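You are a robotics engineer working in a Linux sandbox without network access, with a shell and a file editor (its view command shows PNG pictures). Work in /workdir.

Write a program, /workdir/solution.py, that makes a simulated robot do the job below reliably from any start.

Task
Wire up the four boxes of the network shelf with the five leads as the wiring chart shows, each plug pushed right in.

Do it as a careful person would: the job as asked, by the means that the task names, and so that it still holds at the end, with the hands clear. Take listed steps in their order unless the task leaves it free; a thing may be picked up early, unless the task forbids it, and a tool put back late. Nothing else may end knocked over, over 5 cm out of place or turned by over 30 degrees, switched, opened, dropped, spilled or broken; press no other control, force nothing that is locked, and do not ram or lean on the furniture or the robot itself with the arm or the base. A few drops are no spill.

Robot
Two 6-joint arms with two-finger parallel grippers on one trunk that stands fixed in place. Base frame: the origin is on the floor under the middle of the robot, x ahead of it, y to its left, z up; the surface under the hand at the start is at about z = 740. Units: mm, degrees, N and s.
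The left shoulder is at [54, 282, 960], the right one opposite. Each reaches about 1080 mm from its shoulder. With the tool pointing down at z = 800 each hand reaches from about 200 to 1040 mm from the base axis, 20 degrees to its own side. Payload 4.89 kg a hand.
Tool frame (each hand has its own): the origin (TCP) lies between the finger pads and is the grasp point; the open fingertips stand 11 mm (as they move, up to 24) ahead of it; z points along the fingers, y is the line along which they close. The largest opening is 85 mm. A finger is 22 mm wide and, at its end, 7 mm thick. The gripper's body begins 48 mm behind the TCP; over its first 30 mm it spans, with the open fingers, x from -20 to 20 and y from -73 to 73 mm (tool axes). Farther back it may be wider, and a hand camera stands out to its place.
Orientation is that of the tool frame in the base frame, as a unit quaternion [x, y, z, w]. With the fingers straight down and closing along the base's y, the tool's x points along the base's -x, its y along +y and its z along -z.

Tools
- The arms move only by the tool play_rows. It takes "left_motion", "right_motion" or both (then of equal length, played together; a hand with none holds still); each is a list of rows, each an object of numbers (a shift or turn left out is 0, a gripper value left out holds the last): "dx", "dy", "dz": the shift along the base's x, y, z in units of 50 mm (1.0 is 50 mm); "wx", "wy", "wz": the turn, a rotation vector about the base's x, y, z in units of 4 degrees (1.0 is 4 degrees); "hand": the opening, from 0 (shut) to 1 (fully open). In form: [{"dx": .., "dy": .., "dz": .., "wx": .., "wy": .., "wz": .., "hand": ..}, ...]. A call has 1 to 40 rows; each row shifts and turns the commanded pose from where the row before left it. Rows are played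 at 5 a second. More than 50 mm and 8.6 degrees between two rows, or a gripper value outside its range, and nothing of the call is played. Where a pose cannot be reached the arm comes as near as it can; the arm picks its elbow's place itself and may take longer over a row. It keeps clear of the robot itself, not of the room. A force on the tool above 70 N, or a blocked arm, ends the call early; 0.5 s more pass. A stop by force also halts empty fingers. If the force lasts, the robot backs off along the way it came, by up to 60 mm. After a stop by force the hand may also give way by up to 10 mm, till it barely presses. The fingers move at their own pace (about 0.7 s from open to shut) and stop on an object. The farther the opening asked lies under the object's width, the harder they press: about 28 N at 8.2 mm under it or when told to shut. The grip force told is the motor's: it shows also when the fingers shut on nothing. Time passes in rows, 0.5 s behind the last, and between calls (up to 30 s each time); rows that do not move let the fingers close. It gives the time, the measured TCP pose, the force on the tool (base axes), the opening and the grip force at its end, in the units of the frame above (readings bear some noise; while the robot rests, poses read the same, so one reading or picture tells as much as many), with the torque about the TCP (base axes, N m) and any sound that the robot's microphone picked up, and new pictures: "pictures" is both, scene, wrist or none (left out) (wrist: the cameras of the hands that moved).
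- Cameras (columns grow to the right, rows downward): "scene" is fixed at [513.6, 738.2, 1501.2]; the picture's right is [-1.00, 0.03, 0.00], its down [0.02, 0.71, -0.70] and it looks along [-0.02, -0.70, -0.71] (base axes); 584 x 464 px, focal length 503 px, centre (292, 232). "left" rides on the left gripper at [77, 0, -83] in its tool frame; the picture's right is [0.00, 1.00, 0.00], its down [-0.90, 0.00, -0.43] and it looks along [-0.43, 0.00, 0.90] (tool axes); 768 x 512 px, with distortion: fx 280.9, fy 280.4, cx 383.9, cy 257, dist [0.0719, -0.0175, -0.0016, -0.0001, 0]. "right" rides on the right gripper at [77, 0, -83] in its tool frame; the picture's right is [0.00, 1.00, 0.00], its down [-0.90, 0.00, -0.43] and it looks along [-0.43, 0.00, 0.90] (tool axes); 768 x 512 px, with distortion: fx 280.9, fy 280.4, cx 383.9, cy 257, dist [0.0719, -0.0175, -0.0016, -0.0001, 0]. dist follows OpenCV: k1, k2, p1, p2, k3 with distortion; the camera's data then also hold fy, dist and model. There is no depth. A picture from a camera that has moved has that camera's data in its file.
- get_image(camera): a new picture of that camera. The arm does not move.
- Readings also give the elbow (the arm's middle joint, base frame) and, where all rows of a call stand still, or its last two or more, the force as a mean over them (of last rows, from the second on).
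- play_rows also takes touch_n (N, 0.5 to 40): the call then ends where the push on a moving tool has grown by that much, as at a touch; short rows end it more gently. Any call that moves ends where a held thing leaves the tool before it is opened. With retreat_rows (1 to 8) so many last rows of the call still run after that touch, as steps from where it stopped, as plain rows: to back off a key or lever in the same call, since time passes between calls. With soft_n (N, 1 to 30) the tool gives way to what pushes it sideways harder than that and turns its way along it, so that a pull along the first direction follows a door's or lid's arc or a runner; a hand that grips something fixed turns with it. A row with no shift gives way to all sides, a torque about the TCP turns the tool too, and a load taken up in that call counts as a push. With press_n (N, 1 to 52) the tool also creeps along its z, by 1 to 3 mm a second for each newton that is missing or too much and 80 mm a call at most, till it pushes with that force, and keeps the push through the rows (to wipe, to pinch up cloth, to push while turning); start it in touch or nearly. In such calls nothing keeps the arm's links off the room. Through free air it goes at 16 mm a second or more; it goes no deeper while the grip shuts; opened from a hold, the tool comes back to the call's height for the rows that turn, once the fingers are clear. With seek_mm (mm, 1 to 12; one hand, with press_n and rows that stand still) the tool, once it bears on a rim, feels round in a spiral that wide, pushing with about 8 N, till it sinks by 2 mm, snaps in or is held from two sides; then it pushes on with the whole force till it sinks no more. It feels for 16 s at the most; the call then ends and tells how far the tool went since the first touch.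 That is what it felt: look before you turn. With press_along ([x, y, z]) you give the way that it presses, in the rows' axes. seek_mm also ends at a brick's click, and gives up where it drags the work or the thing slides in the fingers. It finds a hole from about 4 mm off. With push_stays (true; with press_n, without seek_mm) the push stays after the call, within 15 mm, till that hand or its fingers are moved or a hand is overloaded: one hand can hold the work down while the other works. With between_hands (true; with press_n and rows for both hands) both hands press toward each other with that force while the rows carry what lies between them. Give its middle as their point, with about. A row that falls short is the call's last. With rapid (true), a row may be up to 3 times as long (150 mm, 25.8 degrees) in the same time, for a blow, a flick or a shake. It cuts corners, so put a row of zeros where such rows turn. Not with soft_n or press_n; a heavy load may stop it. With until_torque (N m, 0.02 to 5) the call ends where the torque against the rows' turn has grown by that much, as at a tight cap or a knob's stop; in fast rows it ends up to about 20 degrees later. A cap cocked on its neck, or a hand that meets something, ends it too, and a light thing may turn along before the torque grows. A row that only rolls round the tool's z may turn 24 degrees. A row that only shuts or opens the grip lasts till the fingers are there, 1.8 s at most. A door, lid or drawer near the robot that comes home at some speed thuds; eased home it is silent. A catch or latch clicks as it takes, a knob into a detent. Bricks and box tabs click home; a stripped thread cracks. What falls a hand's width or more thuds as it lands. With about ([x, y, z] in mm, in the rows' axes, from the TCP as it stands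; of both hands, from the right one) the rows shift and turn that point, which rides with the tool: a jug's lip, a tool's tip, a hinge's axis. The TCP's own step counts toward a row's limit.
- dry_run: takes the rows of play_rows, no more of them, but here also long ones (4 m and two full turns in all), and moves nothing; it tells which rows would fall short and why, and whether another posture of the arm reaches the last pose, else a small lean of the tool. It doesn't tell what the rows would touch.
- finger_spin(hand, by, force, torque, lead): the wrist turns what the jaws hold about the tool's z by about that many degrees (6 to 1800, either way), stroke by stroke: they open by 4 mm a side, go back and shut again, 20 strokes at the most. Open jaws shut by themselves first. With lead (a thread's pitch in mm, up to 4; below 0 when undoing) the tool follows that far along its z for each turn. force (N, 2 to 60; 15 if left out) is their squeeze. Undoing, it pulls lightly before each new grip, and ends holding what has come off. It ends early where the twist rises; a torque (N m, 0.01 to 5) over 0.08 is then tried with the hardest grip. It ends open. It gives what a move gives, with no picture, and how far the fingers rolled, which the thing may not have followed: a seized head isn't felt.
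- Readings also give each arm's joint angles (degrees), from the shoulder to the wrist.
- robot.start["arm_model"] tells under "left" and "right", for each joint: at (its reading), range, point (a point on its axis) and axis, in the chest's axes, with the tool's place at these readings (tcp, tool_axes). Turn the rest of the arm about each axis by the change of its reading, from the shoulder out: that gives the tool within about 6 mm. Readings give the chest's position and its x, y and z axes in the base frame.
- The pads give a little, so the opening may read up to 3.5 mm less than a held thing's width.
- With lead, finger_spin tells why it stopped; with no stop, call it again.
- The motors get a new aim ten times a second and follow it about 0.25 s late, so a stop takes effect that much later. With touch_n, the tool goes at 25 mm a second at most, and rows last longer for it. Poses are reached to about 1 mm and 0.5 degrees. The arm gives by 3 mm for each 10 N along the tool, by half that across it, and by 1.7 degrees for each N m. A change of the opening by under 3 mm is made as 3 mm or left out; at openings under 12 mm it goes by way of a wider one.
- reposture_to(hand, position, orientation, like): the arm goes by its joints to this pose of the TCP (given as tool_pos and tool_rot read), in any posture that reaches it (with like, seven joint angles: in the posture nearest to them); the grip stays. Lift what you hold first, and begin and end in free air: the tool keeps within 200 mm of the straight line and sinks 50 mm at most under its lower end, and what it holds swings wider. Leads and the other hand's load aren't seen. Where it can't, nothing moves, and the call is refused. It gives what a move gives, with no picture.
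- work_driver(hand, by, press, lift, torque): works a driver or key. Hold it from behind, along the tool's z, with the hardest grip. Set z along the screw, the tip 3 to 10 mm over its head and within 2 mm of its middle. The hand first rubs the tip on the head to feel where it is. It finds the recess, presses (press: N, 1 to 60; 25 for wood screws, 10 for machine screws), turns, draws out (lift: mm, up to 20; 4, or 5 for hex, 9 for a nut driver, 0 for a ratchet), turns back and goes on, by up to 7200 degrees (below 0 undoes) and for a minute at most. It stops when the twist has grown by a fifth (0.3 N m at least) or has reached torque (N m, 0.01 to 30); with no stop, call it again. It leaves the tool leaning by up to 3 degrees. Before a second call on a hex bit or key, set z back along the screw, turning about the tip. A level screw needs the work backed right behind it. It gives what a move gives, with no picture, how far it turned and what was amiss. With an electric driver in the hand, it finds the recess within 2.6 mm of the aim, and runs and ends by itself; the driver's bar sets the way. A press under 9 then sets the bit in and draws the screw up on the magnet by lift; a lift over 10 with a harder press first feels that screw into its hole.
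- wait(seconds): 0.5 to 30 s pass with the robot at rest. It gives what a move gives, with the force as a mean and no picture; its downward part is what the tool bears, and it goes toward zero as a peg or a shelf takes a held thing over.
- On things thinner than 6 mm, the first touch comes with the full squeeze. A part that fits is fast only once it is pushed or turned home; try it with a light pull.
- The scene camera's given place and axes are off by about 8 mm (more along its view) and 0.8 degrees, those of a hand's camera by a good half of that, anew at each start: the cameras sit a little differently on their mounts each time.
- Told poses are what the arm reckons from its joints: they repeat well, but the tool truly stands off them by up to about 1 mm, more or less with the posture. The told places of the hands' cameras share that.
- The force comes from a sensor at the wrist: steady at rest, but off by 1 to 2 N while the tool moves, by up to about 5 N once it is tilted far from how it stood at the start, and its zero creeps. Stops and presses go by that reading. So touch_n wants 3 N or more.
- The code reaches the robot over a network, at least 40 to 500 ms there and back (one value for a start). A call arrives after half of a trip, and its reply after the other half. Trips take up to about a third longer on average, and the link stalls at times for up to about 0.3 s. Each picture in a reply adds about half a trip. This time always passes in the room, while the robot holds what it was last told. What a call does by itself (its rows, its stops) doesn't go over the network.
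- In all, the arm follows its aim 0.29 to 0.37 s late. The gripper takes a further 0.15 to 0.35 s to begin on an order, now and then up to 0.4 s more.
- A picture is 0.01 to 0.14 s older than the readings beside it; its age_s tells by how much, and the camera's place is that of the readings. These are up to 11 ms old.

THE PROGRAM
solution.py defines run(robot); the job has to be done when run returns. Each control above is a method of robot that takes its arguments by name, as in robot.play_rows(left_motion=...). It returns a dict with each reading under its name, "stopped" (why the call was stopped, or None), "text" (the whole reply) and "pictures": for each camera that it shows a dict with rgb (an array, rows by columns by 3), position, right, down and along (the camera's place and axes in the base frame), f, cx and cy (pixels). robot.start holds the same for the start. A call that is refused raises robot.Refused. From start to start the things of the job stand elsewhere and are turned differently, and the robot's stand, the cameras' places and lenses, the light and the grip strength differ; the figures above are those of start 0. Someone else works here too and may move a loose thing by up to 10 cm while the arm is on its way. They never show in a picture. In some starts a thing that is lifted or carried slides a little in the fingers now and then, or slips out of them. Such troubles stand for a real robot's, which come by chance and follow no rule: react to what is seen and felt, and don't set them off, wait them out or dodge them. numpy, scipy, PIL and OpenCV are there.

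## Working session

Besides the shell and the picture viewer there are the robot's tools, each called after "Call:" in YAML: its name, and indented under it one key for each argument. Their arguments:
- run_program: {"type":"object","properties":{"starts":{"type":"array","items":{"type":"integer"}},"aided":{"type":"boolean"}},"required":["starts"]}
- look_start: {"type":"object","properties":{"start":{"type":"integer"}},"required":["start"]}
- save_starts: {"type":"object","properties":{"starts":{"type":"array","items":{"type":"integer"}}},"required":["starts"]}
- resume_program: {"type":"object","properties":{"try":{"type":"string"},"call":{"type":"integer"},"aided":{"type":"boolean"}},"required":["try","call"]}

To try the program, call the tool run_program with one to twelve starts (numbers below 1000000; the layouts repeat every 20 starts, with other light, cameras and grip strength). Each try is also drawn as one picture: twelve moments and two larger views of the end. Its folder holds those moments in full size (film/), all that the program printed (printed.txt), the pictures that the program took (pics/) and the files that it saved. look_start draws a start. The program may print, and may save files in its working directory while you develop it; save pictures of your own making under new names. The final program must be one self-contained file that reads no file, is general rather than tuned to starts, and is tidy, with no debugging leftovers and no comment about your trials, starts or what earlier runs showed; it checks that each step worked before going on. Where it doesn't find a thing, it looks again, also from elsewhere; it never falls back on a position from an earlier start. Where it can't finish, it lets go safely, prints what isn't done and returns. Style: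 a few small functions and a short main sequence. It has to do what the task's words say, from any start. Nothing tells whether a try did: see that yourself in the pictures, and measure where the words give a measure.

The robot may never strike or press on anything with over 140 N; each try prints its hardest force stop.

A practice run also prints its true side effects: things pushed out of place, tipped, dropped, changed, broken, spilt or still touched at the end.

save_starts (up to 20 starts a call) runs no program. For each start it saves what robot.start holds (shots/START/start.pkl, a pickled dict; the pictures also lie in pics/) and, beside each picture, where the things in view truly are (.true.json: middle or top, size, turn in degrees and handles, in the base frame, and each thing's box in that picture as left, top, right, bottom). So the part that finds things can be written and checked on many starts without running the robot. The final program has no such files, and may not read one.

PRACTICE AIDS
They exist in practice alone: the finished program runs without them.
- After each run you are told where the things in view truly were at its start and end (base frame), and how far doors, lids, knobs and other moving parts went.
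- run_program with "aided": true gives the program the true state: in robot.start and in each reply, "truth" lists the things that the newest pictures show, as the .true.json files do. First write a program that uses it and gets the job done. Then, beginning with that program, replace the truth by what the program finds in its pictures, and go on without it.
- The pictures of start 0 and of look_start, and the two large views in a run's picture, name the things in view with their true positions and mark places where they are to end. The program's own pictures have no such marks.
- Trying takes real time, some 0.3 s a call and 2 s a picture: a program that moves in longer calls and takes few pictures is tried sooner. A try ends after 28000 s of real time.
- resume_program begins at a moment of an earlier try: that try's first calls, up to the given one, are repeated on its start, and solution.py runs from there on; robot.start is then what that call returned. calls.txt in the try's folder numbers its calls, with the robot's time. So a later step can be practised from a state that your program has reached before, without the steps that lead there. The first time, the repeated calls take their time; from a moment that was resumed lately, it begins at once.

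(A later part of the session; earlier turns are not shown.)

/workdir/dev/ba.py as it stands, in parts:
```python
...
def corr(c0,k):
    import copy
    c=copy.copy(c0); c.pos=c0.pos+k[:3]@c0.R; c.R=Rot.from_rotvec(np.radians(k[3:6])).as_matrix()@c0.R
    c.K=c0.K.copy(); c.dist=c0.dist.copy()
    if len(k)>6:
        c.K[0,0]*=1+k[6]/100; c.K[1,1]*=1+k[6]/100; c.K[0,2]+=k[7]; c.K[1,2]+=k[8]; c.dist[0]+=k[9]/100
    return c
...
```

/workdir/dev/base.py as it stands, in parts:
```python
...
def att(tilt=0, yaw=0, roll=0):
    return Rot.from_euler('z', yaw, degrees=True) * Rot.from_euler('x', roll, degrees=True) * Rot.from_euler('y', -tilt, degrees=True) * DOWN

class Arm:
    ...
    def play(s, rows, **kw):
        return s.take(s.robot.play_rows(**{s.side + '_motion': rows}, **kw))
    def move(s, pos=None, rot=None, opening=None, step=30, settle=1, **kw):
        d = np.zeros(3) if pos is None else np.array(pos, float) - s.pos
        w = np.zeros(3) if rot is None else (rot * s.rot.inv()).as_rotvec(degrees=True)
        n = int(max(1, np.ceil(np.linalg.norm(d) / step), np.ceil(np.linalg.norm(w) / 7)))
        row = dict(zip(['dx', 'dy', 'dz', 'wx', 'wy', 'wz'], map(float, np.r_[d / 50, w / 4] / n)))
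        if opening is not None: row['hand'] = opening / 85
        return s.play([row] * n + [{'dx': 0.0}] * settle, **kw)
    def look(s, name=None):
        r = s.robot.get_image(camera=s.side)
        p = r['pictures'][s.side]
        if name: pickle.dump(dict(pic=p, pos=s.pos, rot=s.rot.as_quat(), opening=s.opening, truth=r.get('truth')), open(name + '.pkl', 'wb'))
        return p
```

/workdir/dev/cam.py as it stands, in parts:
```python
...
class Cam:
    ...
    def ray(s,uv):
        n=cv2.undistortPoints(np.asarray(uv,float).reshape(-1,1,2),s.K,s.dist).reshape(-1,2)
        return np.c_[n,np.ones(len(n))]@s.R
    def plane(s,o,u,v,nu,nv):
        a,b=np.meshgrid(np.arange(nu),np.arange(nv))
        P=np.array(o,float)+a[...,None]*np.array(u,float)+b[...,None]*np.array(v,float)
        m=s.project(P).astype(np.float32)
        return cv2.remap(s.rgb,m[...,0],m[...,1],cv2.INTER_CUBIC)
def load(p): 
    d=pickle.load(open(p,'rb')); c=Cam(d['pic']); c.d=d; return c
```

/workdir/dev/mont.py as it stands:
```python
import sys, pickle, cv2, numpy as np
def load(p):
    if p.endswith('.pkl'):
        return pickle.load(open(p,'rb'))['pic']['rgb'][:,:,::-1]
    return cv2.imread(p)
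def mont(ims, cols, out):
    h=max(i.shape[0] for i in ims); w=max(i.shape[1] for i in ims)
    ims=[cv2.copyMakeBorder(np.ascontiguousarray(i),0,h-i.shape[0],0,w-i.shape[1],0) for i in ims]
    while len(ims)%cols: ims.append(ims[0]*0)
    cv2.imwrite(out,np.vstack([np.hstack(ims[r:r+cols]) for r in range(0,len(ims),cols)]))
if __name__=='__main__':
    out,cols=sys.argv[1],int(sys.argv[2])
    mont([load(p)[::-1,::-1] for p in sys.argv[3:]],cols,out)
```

```bash
cd /workdir/runs/004_start0; cat log.txt | sed 's/  */ /g' | cut -c1-210;  python3 ../../dev/mont.py ../../tmp/a.png 2 g2.pkl g3.pkl y1.pkl y2.pkl y3.pkl end.pkl
```

```text
pre 7.1 [519.9 240.1 785.4] F [-0.4 0. 1.1] T [ 0.01 -0.07 0.01] op 14.9 0.0 None []
touch0 8.9 [520.3 240. 772.3] F [-0.6 -0.1 2.5] T [ 0.01 -0.05 0.02] op 14.9 0.1 stopped in row 6 (left hand): the force on the tool changed by as much as was asked; the commanded pose now lies on the row's lin
pre 10.2 [519.9 240.1 785.6] F [-0.1 -0.5 0. ] T [ 0.06 -0.01 0.01] op 14.9 0.1 None []
touch10 12.0 [519.9 240.3 773.9] F [0.3 0.1 0.8] T [0.01 0.02 0.02] op 14.9 0.0 stopped in row 6 (left hand): the force on the tool changed by as much as was asked; the commanded pose now lies on the row's line
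down 17.2 [550.2 65.8 775.4] F [-0.3 -0.7 0.2] T [ 0.09 -0.04 0.04] op 32.7 0.0 None []
grip 18.7 [550.2 65.8 775.4] F [-0.2 -0.4 0.2] T [ 0.04 -0.01 0.03] op 10.9 28.1 None []
lift 20.3 [550.3 66. 814.7] F [-0.3 -0.4 -0.1] T [ 0.07 -0.03 0.01] op 10.9 27.6 None []
pre 22.0 [579.3 19.1 806.5] F [-0.2 -0.2 -0.4] T [ 0.02 -0.01 0.02] op 10.9 27.5 None []
pre 23.3 [585.5 19.1 806.6] F [ 0.1 -0.9 -0.1] T [0.1 0.02 0.04] op 10.9 27.6 None []
depth -1.3 24.6 [586.5 19.2 806.5] F [-0.1 -0.1 0.6] T [-0.01 0.02 0.01] op 10.9 28.0 None []
depth -0.4 25.9 [587.4 18.9 806.4] F [0.3 0.2 0. ] T [-0.04 0.05 0. ] op 10.9 27.9 None []
depth 0.7 27.2 [588.5 18.9 806. ] F [-0.9 -0.1 -0.9] T [0.01 0.05 0.02] op 10.9 27.6 None []
depth 1.4 28.5 [589.2 18.8 806.8] F [-2.1 -0.3 -0.8] T [0.04 0.1 0.03] op 10.9 27.8 None []
depth 1.9 29.8 [589.7 18.8 806.8] F [-2.9 0.3 -0.5] T [-0.02 0.03 0.01] op 10.9 28.2 None []
depth 2.8 31.1 [590.6 18.8 806.9] F [-4. -0.6 -0.3] T [-0.02 0.07 -0.01] op 10.9 27.3 None []
depth 3.5 32.4 [591.3 18.8 806.8] F [-6. -2. -0.1] T [-0.06 0.09 -0.07] op 10.9 27.6 None []
depth 3.8 33.7 [591.6 18.9 806.9] F [-6.4 -2.2 -0.2] T [-0.06 0.15 -0.05] op 10.9 27.8 None []
depth 6.1 35.0 [593.9 18.6 807.1] F [-4.5 -0.4 -0.8] T [0.05 0.03 0.02] op 10.9 27.3 None []
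depth 6.2 36.3 [594. 18.8 807.1] F [-5.7 -2.2 -0.8] T [-0.05 0.02 -0.06] op 10.9 27.6 None []
depth 6.5 37.6 [594.3 18.8 807.2] F [-8. -2.6 -0.7] T [ 0.03 0.07 -0.05] op 10.9 28.0 None []
depth 6.7 38.9 [594.5 18.9 807.2] F [-10.4 -1.7 0. ] T [-0.06 0.15 -0.04] op 10.9 28.0 None []
depth 7.2 40.1 [595. 18.9 807.2] F [-13.3 -1.9 0.7] T [ 0.02 0.15 -0.03] op 10.9 27.2 None []
depth 8.1 41.5 [595.9 18.8 807.2] F [-13.4 -1.7 0.5] T [-0.01 0.19 -0.03] op 10.9 27.8 None []
depth 8.9 42.8 [596.7 18.8 807.1] F [-14.5 -1.3 0.8] T [-0.05 0.25 -0.05] op 10.9 27.7 None []
depth 9.4 44.1 [597.2 18.8 807.1] F [-15.1 -1.4 1. ] T [-0.07 0.24 -0.05] op 10.9 27.9 None []
depth 9.7 45.4 [597.5 19. 807.2] F [-15.7 -1.6 1.4] T [-0.04 0.24 -0.05] op 10.9 28.0 None []
depth 13.5 46.6 [601.3 18.9 806.8] F [-8.3 -2. -0.1] T [-0.09 0.1 -0.05] op 10.9 28.0 None ['heard: snap']
depth 13.6 47.9 [601.4 18.7 806.8] F [-10.8 -0.2 1. ] T [-0.01 0.1 -0.01] op 10.9 27.8 None []
depth 13.8 49.2 [601.6 18.8 806.8] F [-13.7 -1.7 1.4] T [-0.04 0.11 -0.04] op 10.9 28.2 None []
depth 14.0 50.5 [601.8 18.8 806.7] F [-15.7 -1.4 1.7] T [-0.07 0.22 -0.03] op 10.9 28.3 None []
depth 14.1 51.8 [601.9 19.2 806.6] F [-18.4 -1.1 2. ] T [-0.03 0.27 -0.02] op 10.9 27.4 None []
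depth 14.2 53.1 [602. 19.2 806.6] F [-19.5 -0.9 2.5] T [-0.02 0.29 -0.03] op 10.9 27.7 None []
depth 15.1 54.5 [602.9 19. 806.3] F [-21.1 -0.3 2.9] T [-0.03 0.34 -0.02] op 10.9 28.2 None []
depth 18.1 55.8 [605.9 19. 807.2] F [-17.8 -0.3 3.7] T [ 0. 0.32 -0.03] op 10.9 27.5 None []
depth 18.1 57.1 [605.9 18.9 807.1] F [-17.2 -0.5 3.4] T [-0.01 0.36 -0.02] op 10.9 27.5 None []
open 60.5 [608.6 20.2 806.6] F [-6.8 1.9 1.5] T [0.07 0.11 0.02] op 24.8 0.1 None []
up 62.2 [610.3 19.5 866.8] F [0. 0. 0.1] T [-0.02 0.01 0. ] op 24.4 0.1 None []
down 67.1 [550.5 274.6 775.5] F [0. 0. 0.6] T [-0.01 0.02 0.04] op 31.7 0.1 None []
grip 68.6 [550.5 274.6 775.6] F [-0.3 -0.3 1. ] T [ 0.02 -0.01 0.02] op 14.9 27.8 None []
lift 70.2 [550.3 274.6 815.5] F [-0.2 -0.3 -0.5] T [ 0.03 -0.04 0.02] op 14.9 27.8 None []
pre 74.1 [582.1 54.2 804.5] F [ 0. -0.3 0. ] T [0.04 0. 0.03] op 14.9 28.1 None []
pre 75.3 [586.2 54.1 805.5] F [-0.4 -0.2 -0.1] T [ 0.03 -0.05 0.01] op 14.9 27.7 None []
depth -1.9 76.7 [587.2 54.3 805.6] F [-0.4 -0.7 -0.2] T [ 0.1 -0.07 0.03] op 14.9 27.9 None []
depth -0.7 78.0 [588.4 54.1 805.3] F [ 0. -0.4 -0.2] T [0.06 0. 0.02] op 14.9 27.6 None []
depth 0.3 79.3 [589.4 53.8 805.4] F [-0.1 0. 0. ] T [ 0. -0.01 0.01] op 14.9 28.1 None []
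depth 0.9 80.6 [590. 54. 805.4] F [-0.6 -0.2 -0.1] T [0. 0.09 0. ] op 14.9 27.3 None []
depth 1.8 81.9 [590.9 54. 805.5] F [-2.2 0.1 -1.9] T [-0.02 0.12 0.01] op 14.9 27.9 None []
depth 2.2 83.2 [591.3 53.8 805.7] F [-3.3 -0.2 -1.9] T [0.02 0.13 0.02] op 14.9 27.6 None []
depth 3.2 84.5 [592.3 53.9 805.4] F [-4.8 -0.2 -0.8] T [0.04 0.11 0.02] op 14.9 27.6 None []
depth 3.6 85.8 [592.7 53.9 805.6] F [-5.9 0.3 -2.1] T [0.03 0.16 0.04] op 14.9 27.6 None []
depth 5.6 87.1 [594.7 54.2 805.2] F [-3.3 -1.2 -1.3] T [-0.01 0.11 -0.03] op 14.9 27.5 None []
depth 5.7 88.4 [594.8 54.2 805.3] F [-3.8 0. -2.6] T [0.01 0.19 0.02] op 14.9 28.0 None []
depth 6.5 89.7 [595.6 54. 805.4] F [-6.5 0.7 -0.5] T [-0.01 0.12 0.02] op 14.9 27.3 None []
depth 7.1 91.0 [596.2 53.9 805.7] F [-8.8 0.7 -2.3] T [0.06 0.23 0.05] op 14.9 27.6 None []
depth 7.4 92.2 [596.5 53.8 805.6] F [-10.3 1.3 -0.2] T [0.03 0.21 0.04] op 14.9 27.5 None []
depth 8.0 93.5 [597.1 54. 805.7] F [-12.4 -0.5 0.3] T [0.02 0.25 0. ] op 14.9 27.6 None []
depth 8.3 94.8 [597.4 53.9 805.7] F [-13.7 1.6 0.8] T [0.05 0.24 0.05] op 14.9 27.6 None []
depth 11.5 96.1 [600.6 54. 805.5] F [-7.7 -1.3 -0.8] T [0.08 0.18 0.01] op 14.9 28.0 None ['heard: snap']
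depth 12.2 97.4 [601.3 53.8 805.4] F [-8.1 0.3 -1.9] T [0.07 0.17 0.04] op 14.9 28.0 None []
depth 12.6 98.7 [601.7 53.7 805.4] F [-9.8 1.1 -0.1] T [0.02 0.15 0.04] op 14.9 28.2 None []
depth 12.7 100.1 [601.8 53.8 805.4] F [-10. -1.6 -1.7] T [ 0.03 0.2 -0.02] op 14.9 28.6 None []
depth 12.7 101.4 [601.8 53.8 805.3] F [-13.7 1.5 0.9] T [0.04 0.16 0.05] op 14.9 28.0 None []
depth 12.8 102.7 [601.9 53.9 805.4] F [-16.3 -0.6 1.7] T [0.05 0.21 0.01] op 14.9 27.9 None []
depth 13.0 104.0 [602.1 53.9 805.4] F [-19.1 -0.2 2.2] T [-0.01 0.22 0.01] op 14.9 27.6 None []
depth 13.1 105.3 [602.2 53.9 805.5] F [-21.9 -0.2 3. ] T [0.02 0.25 0.02] op 14.9 27.5 None []
depth 13.3 106.6 [602.4 53.8 805.7] F [-24.5 0.2 3.4] T [0.03 0.33 0.02] op 14.9 27.7 None []
depth 13.7 107.9 [602.8 53.8 805.5] F [-27.4 0.4 3. ] T [0.06 0.33 0.04] op 14.9 28.1 None []
depth 13.9 109.2 [603. 53.7 805.3] F [-28.2 0.6 1.3] T [0.04 0.38 0.04] op 14.9 27.7 None []
open 112.5 [609.5 54.4 807. ] F [-9.3 2.2 2.5] T [ 0. 0.15 -0.03] op 25.1 0.1 None []
up 114.2 [611.6 54.8 866. ] F [ 0. -0.5 -0.3] T [ 0.05 -0.01 0.02] op 24.8 0.1 None []
```

View /workdir/tmp/a.png

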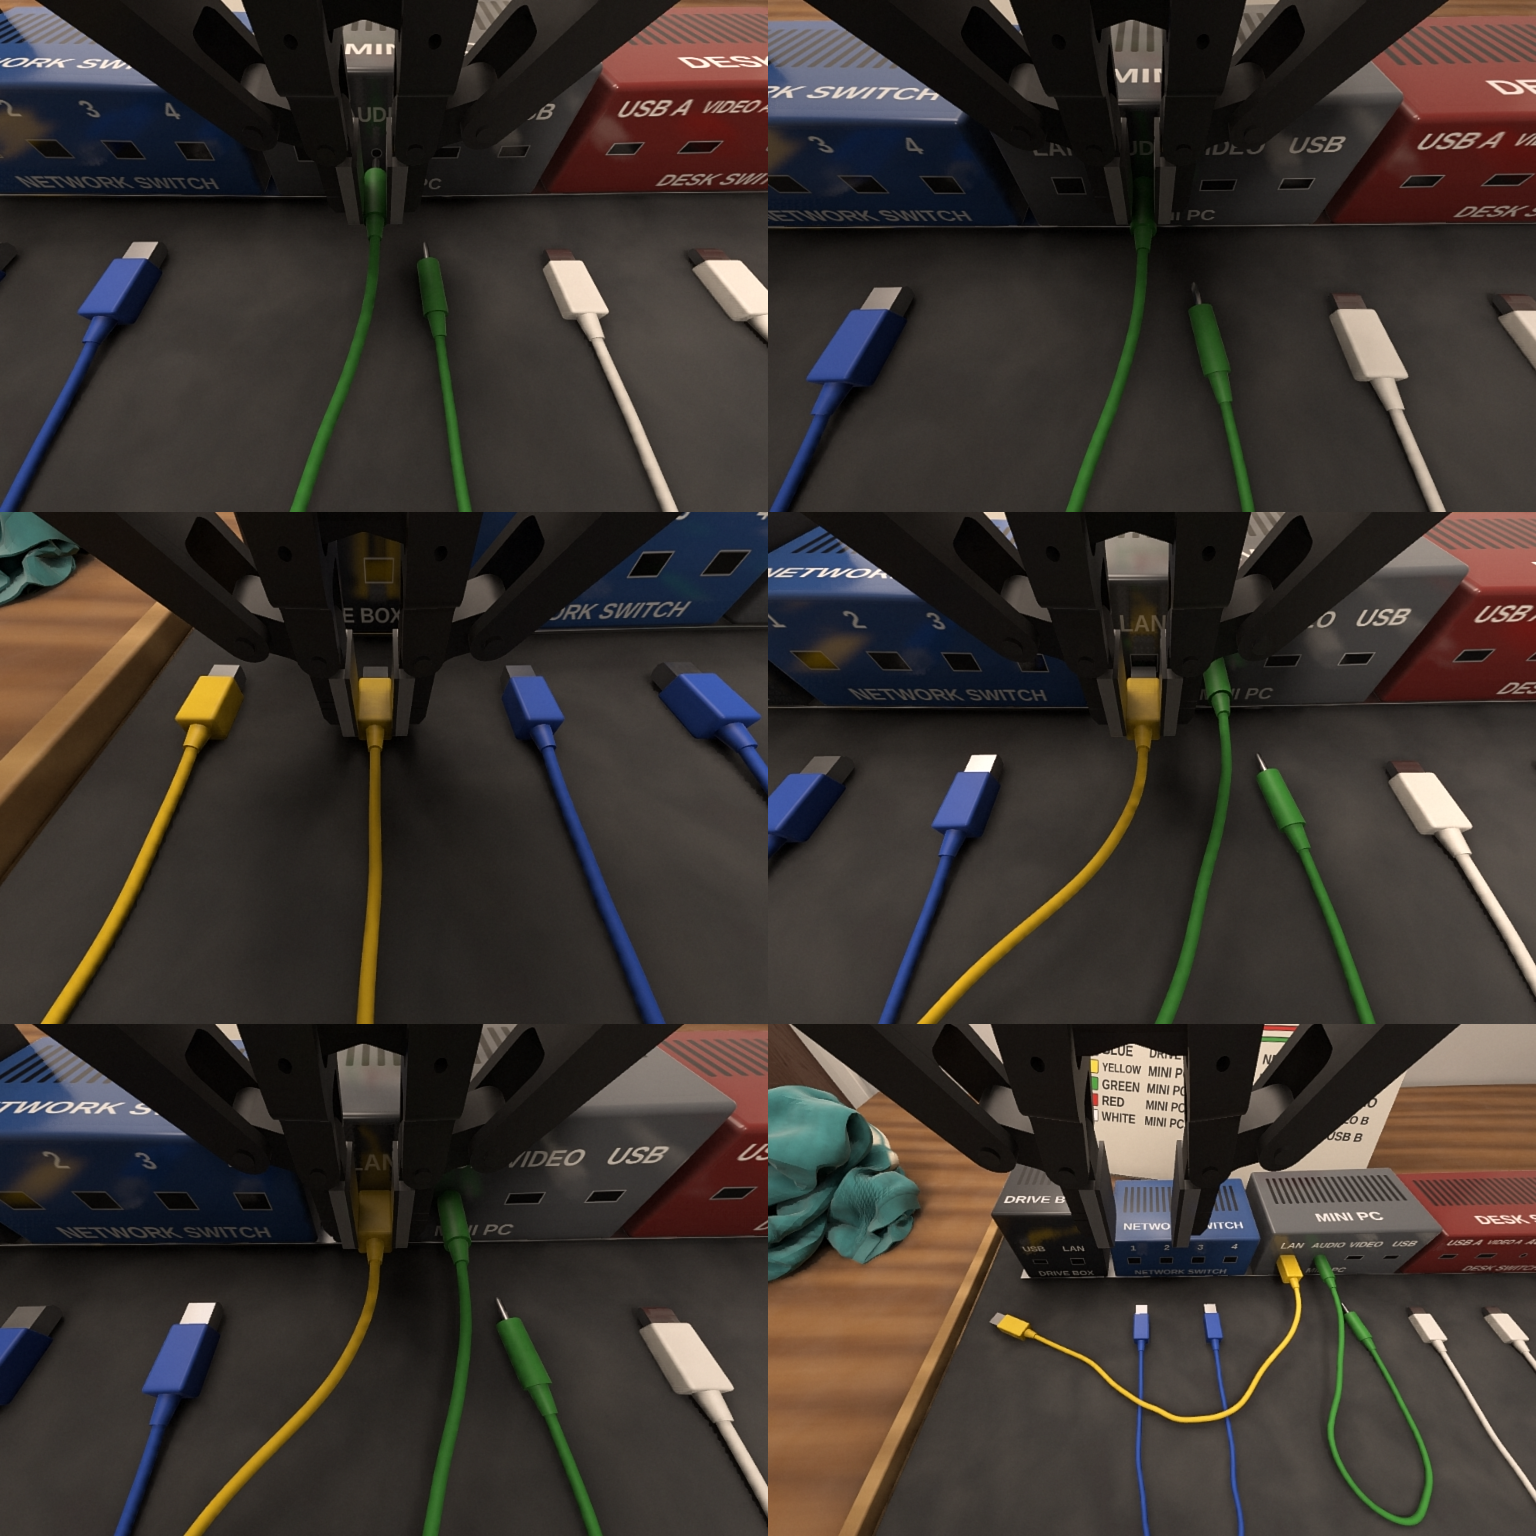

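```bash
cd /workdir; grep touch0 runs/004_start0/log.txt | cut -c100-700; cat dev/base.py > solution.py; cat >> solution.py <<'EOF'

LOG = open('log.txt', 'w')
def log(*a): print(*a, file=LOG, flush=True)
def st(a, tag): 
    t = [l for l in a.r['text'].split('\n') if not l.startswith(('left', 'right', 'chest', 'time', 'stopped'))]
    log(tag, a.r['time_s'], a.pos, 'F', a.force, 'op', a.opening, a.r['stopped'] or '', t or '', {k: v for k, v in a.r.items() if not k.startswith(('left', 'right', 'chest', 'time', 'stopped', 'text', 'pict', 'truth'))} or '')

def run(robot):
    L, R = Arm(robot, 'left'), Arm(robot, 'right')
    L.move([450, 480, 1034])
    a = R
    rot = att(10)
    XF = 621.5
    def job(name, y, H, nose, ys, mode, off=(0, 0)):
        gx = 558 - 4 - 19 * np.sin(np.radians(10)) - 1
        a.move([gx, y, 850], rot, opening=32)
        a.move([gx, y, 776], rot, step=15, settle=2)
        a.play([{'hand': 0.0}]); st(a, 'grip')
        dz = a.pos[2] - (748.5 + H / 2); dx = a.pos[0] - (571.5 + nose)
        a.move(a.pos + [0, 0, 60], rot, step=15)
        a.move([XF - 15 + dx, ys, 836], rot, step=15)
        a.move([XF - 3 + dx, ys + off[0], 785.4 + dz + off[1]], rot, step=15);
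        a.move([XF - 3 + dx, ys + off[0], 785.4 + dz + off[1]], rot, step=15); st(a, 'pre'); a.look(name + '2')
        if mode == 'step':
            for i in range(26):
                a.play([{'dx': 1 / 50}, {'dx': 0}, {'dx': 0}]); st(a, f'depth {a.pos[0] - dx - XF:.1f}')
                if a.force[0] < -25 or a.r['stopped'] or 'snap' in a.r['text']: break
            a.play([{'dx': a.force[0] / 3 / 50}, {'dx': 0}]); st(a, 'relax')
        else:
            a.play([{'dx': 0}] * 5, press_n=20, press_along=[1, 0, 0], seek_mm=4); st(a, f'depth {a.pos[0] - dx - XF:.1f}')
            a.play([{'dx': 0}] * 3); st(a, f'rest {a.pos[0] - dx - XF:.1f}')
        a.look(name + '3')
        a.play([{'hand': 30 / 85}] * 2); st(a, 'open')
        a.move(a.pos + [-3, 0, 60], rot, step=15); st(a, 'up')
    job('r', -286.5, 11, 8, 30 - 280.5, 'step')
    job('w', -74.5, 9, 8, 30 - 82.5, 'step')
    job('g', -6.5, 11, 13, 30 - 209.6, 'seek', (1.5, 1))
    a.move([500, -100, 950], rot); a.look('end0')
    job('r2', -214.5, 11, 8, 30 - 46.5, 'seek', (-1, -1.5))
    a.move([500, -100, 950], rot); a.look('end')
EOF
```

```text
6 (left hand): the force on the tool changed by as much as was asked; the commanded pose now lies on the row's line, as far along as the tool got ["stopped in row 6 (left hand): the force on the tool changed by as much as was asked; the commanded pose now lies on the row's line, as far along as the tool got"]
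```

Call:
run_program:
  starts: [0]
  aided: true

```text
start 0: the program ran to its end; ended at 122 s after 82 calls; force stops 0; side effects: none; picture: runs/005_start0/film.png
truly, at the start (base frame, mm): blue network lead middle [454.0, 170.0, 750.0]; blue network plug middle [559.0, 206.0, 754.0], turned -90.0 degrees; blue network plug middle [559.0, 134.0, 754.0], turned -90.0 degrees; yellow network lead middle [454.0, 310.0, 750.0]; yellow network plug middle [559.0, 346.0, 754.0], turned -90.0 degrees; yellow network plug middle [559.0, 274.0, 754.0], turned -90.0 degrees; green audio lead middle [454.0, 29.0, 750.0]; green audio plug middle [560.0, 66.0, 753.0], turned -90.0 degrees; green audio plug middle [560.0, -6.0, 753.0], turned -90.0 degrees; red video lead middle [454.0, -250.0, 750.0]; red video plug middle [557.0, -214.0, 753.0], turned -90.0 degrees; red video plug middle [557.0, -286.0, 753.0], turned -90.0 degrees; white usb lead middle [454.0, -111.0, 750.0]; white usb plug middle [557.0, -74.0, 752.0], turned -90.0 degrees; white usb plug middle [557.0, -146.0, 752.0], turned -90.0 degrees; network shelf middle [675.0, 30.0, 798.0], turned -90.0 degrees
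truly, at the end (base frame, mm): blue network lead middle [454.0, 170.0, 750.0]; blue network plug middle [559.0, 206.0, 754.0], turned -90.0 degrees; blue network plug middle [559.0, 134.0, 754.0], turned -90.0 degrees; yellow network lead middle [454.0, 310.0, 750.0]; yellow network plug middle [560.0, 346.0, 754.0], turned -90.0 degrees; yellow network plug middle [559.0, 274.0, 754.0], turned -90.0 degrees; green audio lead middle [503.0, -85.0, 762.0]; green audio plug middle [563.0, 60.0, 754.0], turned -40.0 degrees; green audio plug middle [611.0, -179.0, 784.0], turned -90.0 degrees; red video lead middle [521.0, -130.0, 773.0]; red video plug middle [608.0, -17.0, 785.0], turned -89.0 degrees; red video plug middle [608.0, -248.0, 784.0], turned -96.0 degrees; white usb lead middle [484.0, -83.0, 758.0]; white usb plug middle [608.0, -52.0, 784.0], turned -90.0 degrees; white usb plug middle [559.0, -146.0, 752.0], turned -93.0 degrees; black project board middle [551.0, 30.0, 751.0], turned -90.0 degrees
```

```bash
cd /workdir/runs/005_start0; cat log.txt | sed 's/  */ /g' | cut -c1-600;  python3 ../../dev/mont.py ../../tmp/a.png 2 w2.pkl r22.pkl end0.pkl end.pkl
```

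```text
grip 8.2 [ 550. -286.3 776.6] F [-0.2 -0.7 0.8] op 20.1 
pre 14.0 [ 589. -250.7 808.5] F [ 0.8 -0.9 0.9] op 20.1 
depth -2.0 15.4 [ 590. -251. 807.3] F [ 0.3 -0.8 0.3] op 20.1 
depth -1.0 16.7 [ 591. -251. 807.3] F [-0.5 -0.7 0. ] op 20.1 
depth -0.1 18.0 [ 591.9 -250.9 807.1] F [-2. -0.6 -1.3] op 20.1 
depth 0.2 19.3 [ 592.2 -250.8 807. ] F [-3.2 -0.7 0.7] op 20.1 
depth 1.1 20.6 [ 593.1 -250.7 807.4] F [-4.7 0.5 -0.9] op 20.1 
depth 1.6 21.9 [ 593.6 -250.6 807.3] F [-5.8 0.3 1.1] op 20.1 
depth 2.1 23.2 [ 594.1 -250.5 807.5] F [-8.5 -0.5 0.2] op 20.1 
depth 2.8 24.5 [ 594.8 -250.4 807.3] F [-8.1 -0.8 1.5] op 20.1 
depth 3.2 25.8 [ 595.2 -250.4 807.4] F [-9.3 -0.8 2.2] op 20.1 
depth 4.1 27.1 [ 596.1 -250.3 807.6] F [-11.6 -1. 2.3] op 20.1 
depth 4.4 28.4 [ 596.4 -250.2 807.6] F [-12.5 -1. 2.7] op 20.1 
depth 4.8 29.7 [ 596.8 -250.3 807.5] F [-14.7 -1. 2.9] op 20.1 
depth 7.7 31.0 [ 599.7 -250.3 807.5] F [-6.4 -1. 1. ] op 20.1 ['heard: snap'] {'heard': 'snap'}
relax 32.1 [ 599.7 -250.3 807.5] F [-2.9 -0.5 -1.7] op 20.1 
open 34.1 [ 599.7 -250.3 807.5] F [ 1. -0.8 0.3] op 30.0 
up 36.0 [ 597.6 -250.3 868.2] F [ 0.7 -1. 0.6] op 30.0 
grip 41.9 [549.6 -74.8 775.9] F [ 0.1 -1.5 1.3] op 15.8 
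pre 47.9 [588. -52. 808.4] F [ 0.8 -0.8 0.6] op 15.8 
depth -2.4 49.3 [589.2 -52. 808.2] F [ 0.7 -0.5 1.4] op 15.8 
depth -1.7 50.6 [589.9 -52.1 808. ] F [ 1. -0.9 1.1] op 15.8 
depth -0.6 51.9 [591. -52.2 807.7] F [ 0.2 -1.1 -0.2] op 15.8 
depth 0.0 53.2 [591.6 -52.1 807.7] F [-1.1 -0.4 -1.7] op 15.8 
depth 0.9 54.5 [592.5 -52.2 807.7] F [-3.1 -0.8 -2.1] op 15.8 
depth 1.4 55.9 [593. -52.1 807.8] F [-4.6 -0.7 -2. ] op 15.8 
depth 1.6 57.1 [593.2 -52.1 807.8] F [-6. -0.7 -2. ] op 15.8 
depth 2.8 58.4 [594.4 -51.7 807.8] F [-6.7 -0.9 -1.1] op 15.8 
depth 3.2 59.8 [594.8 -51.7 807.9] F [-8.6 -1.2 -1. ] op 15.8 
depth 3.5 61.0 [595.1 -51.9 808. ] F [-9.2 -1.1 -1. ] op 15.8 
depth 3.9 62.4 [595.5 -52. 807.5] F [-12.4 -2.4 1.3] op 15.8 
depth 4.1 63.6 [595.7 -52. 807.6] F [-12.9 -2.2 -0.5] op 15.8 
depth 4.6 64.9 [596.2 -52. 807.9] F [-14.5 -2. 0.7] op 15.8 
depth 8.1 66.2 [599.7 -52. 807.7] F [-7.8 -1.4 -2. ] op 15.8 ['heard: snap'] {'heard': 'snap'}
relax 67.3 [599.6 -52. 807.5] F [-0.9 -0.9 -3. ] op 15.8 
open 69.0 [599.7 -52. 808.5] F [ 0.5 -0.9 1.6] op 30.0 
up 70.9 [596.3 -52.4 868.5] F [ 1. -1.5 -0.3] op 30.0 
grip 76.0 [549.1 -6.6 775.7] F [ 1.4 -1.1 1.1] op 10.9 
pre 83.5 [ 583. -178.6 807.9] F [ 0.4 -0.2 0.7] op 10.9 
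depth 20.5 90.0 [ 606.6 -178.2 808.8] F [-1.2 -0.7 1.7] op 10.6 stopped in row 5 (right hand): it sank and bears again, or is held from two sides; the commanded pose is now the measured one ['the right tool went since the first touch: [17.2, 0.4, 1.2]', 'heard: snap'] {'the right tool went since the first touch': [17.2, 0.4, 1.2], 'heard': 'snap'}
rest 20.5 91.3 [ 606.6 -178.2 808.8] F [ 0.3 -0.4 1. ] op 10.6 
open 92.9 [ 606.6 -178.2 808.8] F [ 0.5 -0.1 1.2] op 30.4 
up 94.8 [ 603.7 -178.8 867.9] F [ 0.6 -0.9 0.8] op 30.4 
grip 102.5 [ 549.7 -214. 775.8] F [ 0.6 -0.5 1.2] op 20.1 
pre 110.5 [588.6 -17.6 806.4] F [ 0.6 -1.3 0.1] op 20.1 
depth 9.2 114.9 [600.9 -16.4 808.6] F [-1.6 -0.7 0.8] op 20.1 stopped in row 5 (right hand): it sank and bears again, or is held from two sides; the commanded pose is now the measured one ['the right tool went since the first touch: [9.2, 0.4, 2.2]', 'heard: snap'] {'the right tool went since the first touch': [9.2, 0.4, 2.2], 'heard': 'snap'}
rest 9.2 116.2 [600.9 -16.4 808.6] F [-0.8 -0.8 0.5] op 20.1 
open 117.8 [600.9 -16.4 808.6] F [ 0.1 -0.4 0.4] op 30.0 
up 119.7 [598.3 -16.5 868.1] F [ 0.4 -1.4 0.5] op 30.0 
```

View /workdir/tmp/a.png

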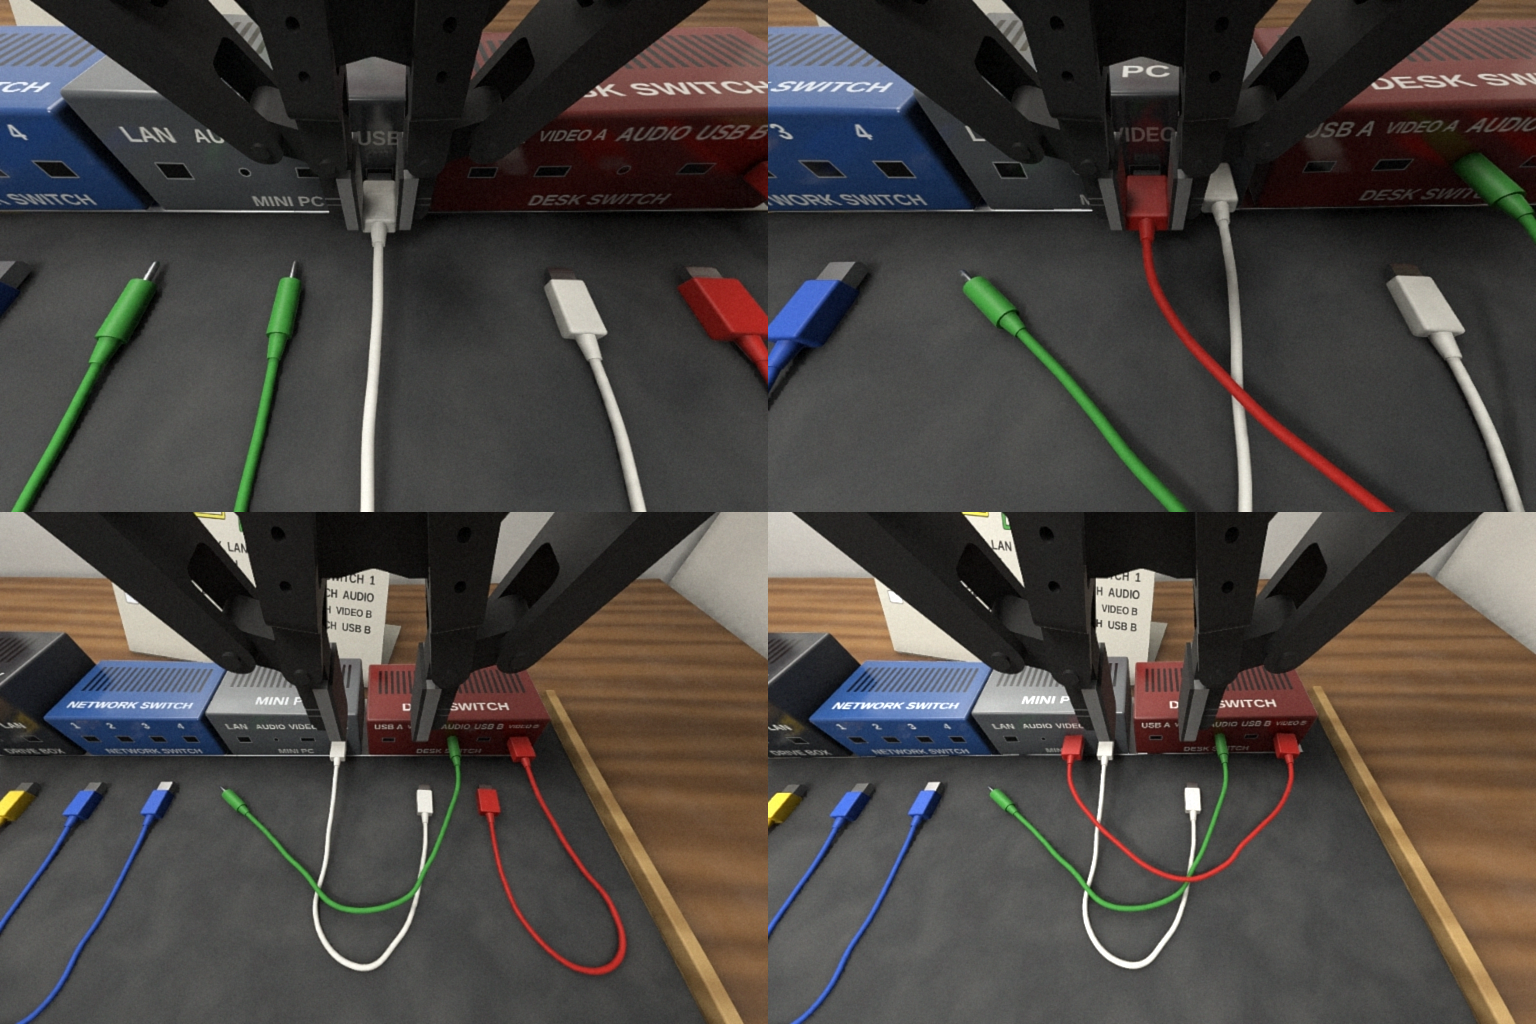

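```bash
cd /workdir; python3 -c "
import sys; sys.path.insert(0,'dev')
from ba import *
k,p=pickle.load(open('tmp/003_start0_left.pkl','rb'))
kr,pr=pickle.load(open('tmp/003_start0_right.pkl','rb'))
L=lambda n,k=k: corr(load(f'runs/002_start0/{n}.pkl'),k)
def tri(obs):
    A=np.zeros((3,3)); b=np.zeros(3)
    for c,(u,v) in obs:
        d=c.ray([767-u,511-v])[0]; d/=np.linalg.norm(d); M=np.eye(3)-np.outer(d,d); A+=M; b+=M@c.pos
    return np.linalg.solve(A,b)
c0,c1=L('chart'),L('f0')
A=tri([(c0,(194,207)),(c1,(1170-768,114))]); B=tri([(c0,(546,226)),(c1,(1471-768,102))]); C=tri([(c0,(174,331)),(c1,(1161-768,202))])
print(A,B,C,np.linalg.norm(B-A))
u=(B-A)/np.linalg.norm(B-A); v=(C-A); v-=u*(u@v); v/=np.linalg.norm(v); print(u,v)
im=c0.plane(A-30*u-60*v,u/4,v/4,1720,560)[:,:,::-1].copy()
for x in range(-20,400,20): cv2.line(im,((x+30)*4,0),((x+30)*4,12),(0,0,255)); cv2.putText(im,str(x),((x+30)*4,24),0,.4,(0,0,255))
for y in range(-50,80,10): cv2.line(im,(0,(y+60)*4),(12,(y+60)*4),(0,0,255)); cv2.putText(im,str(y),(14,(y+60)*4),0,.4,(0,0,255))
ims=[im]
row=[]
for n,y,z,kk in [('p0',346,761,k),('p0',346,754.5,k),('p2',66,753.5,k),('p3',-146,757,kr),('p4',-286,759,kr)]:
    c=L(n,kk)
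    im=c.plane([595,y+20,z],[0,-1/8,0],[-1/8,0,0],344,560)[:,:,::-1].copy()
    im=np.clip(im*1.5,0,255).astype(np.uint8)
    for x in range(595,525,-5):
        cv2.line(im,(0,(595-x)*8),(70,(595-x)*8),(0,255,255)); cv2.putText(im,str(x),(18,(595-x)*8-2),0,.4,(0,255,255))
    for j in range(0,320,40): cv2.line(im,(j,0),(j,15),(0,255,255))
    row.append(im)
ims.append(np.hstack(row))
cv2.imwrite('tmp/a.png',np.vstack(ims))
"
```

```text
[949.64263364 266.8992347  930.70524446] [872.08895654 -87.85287884 932.02266346] [884.64460127 281.25663376 812.43590269] 363.1327174591817
[-0.21356841 -0.97692137  0.00362793] [-0.47983786  0.1016629  -0.87144723]
```

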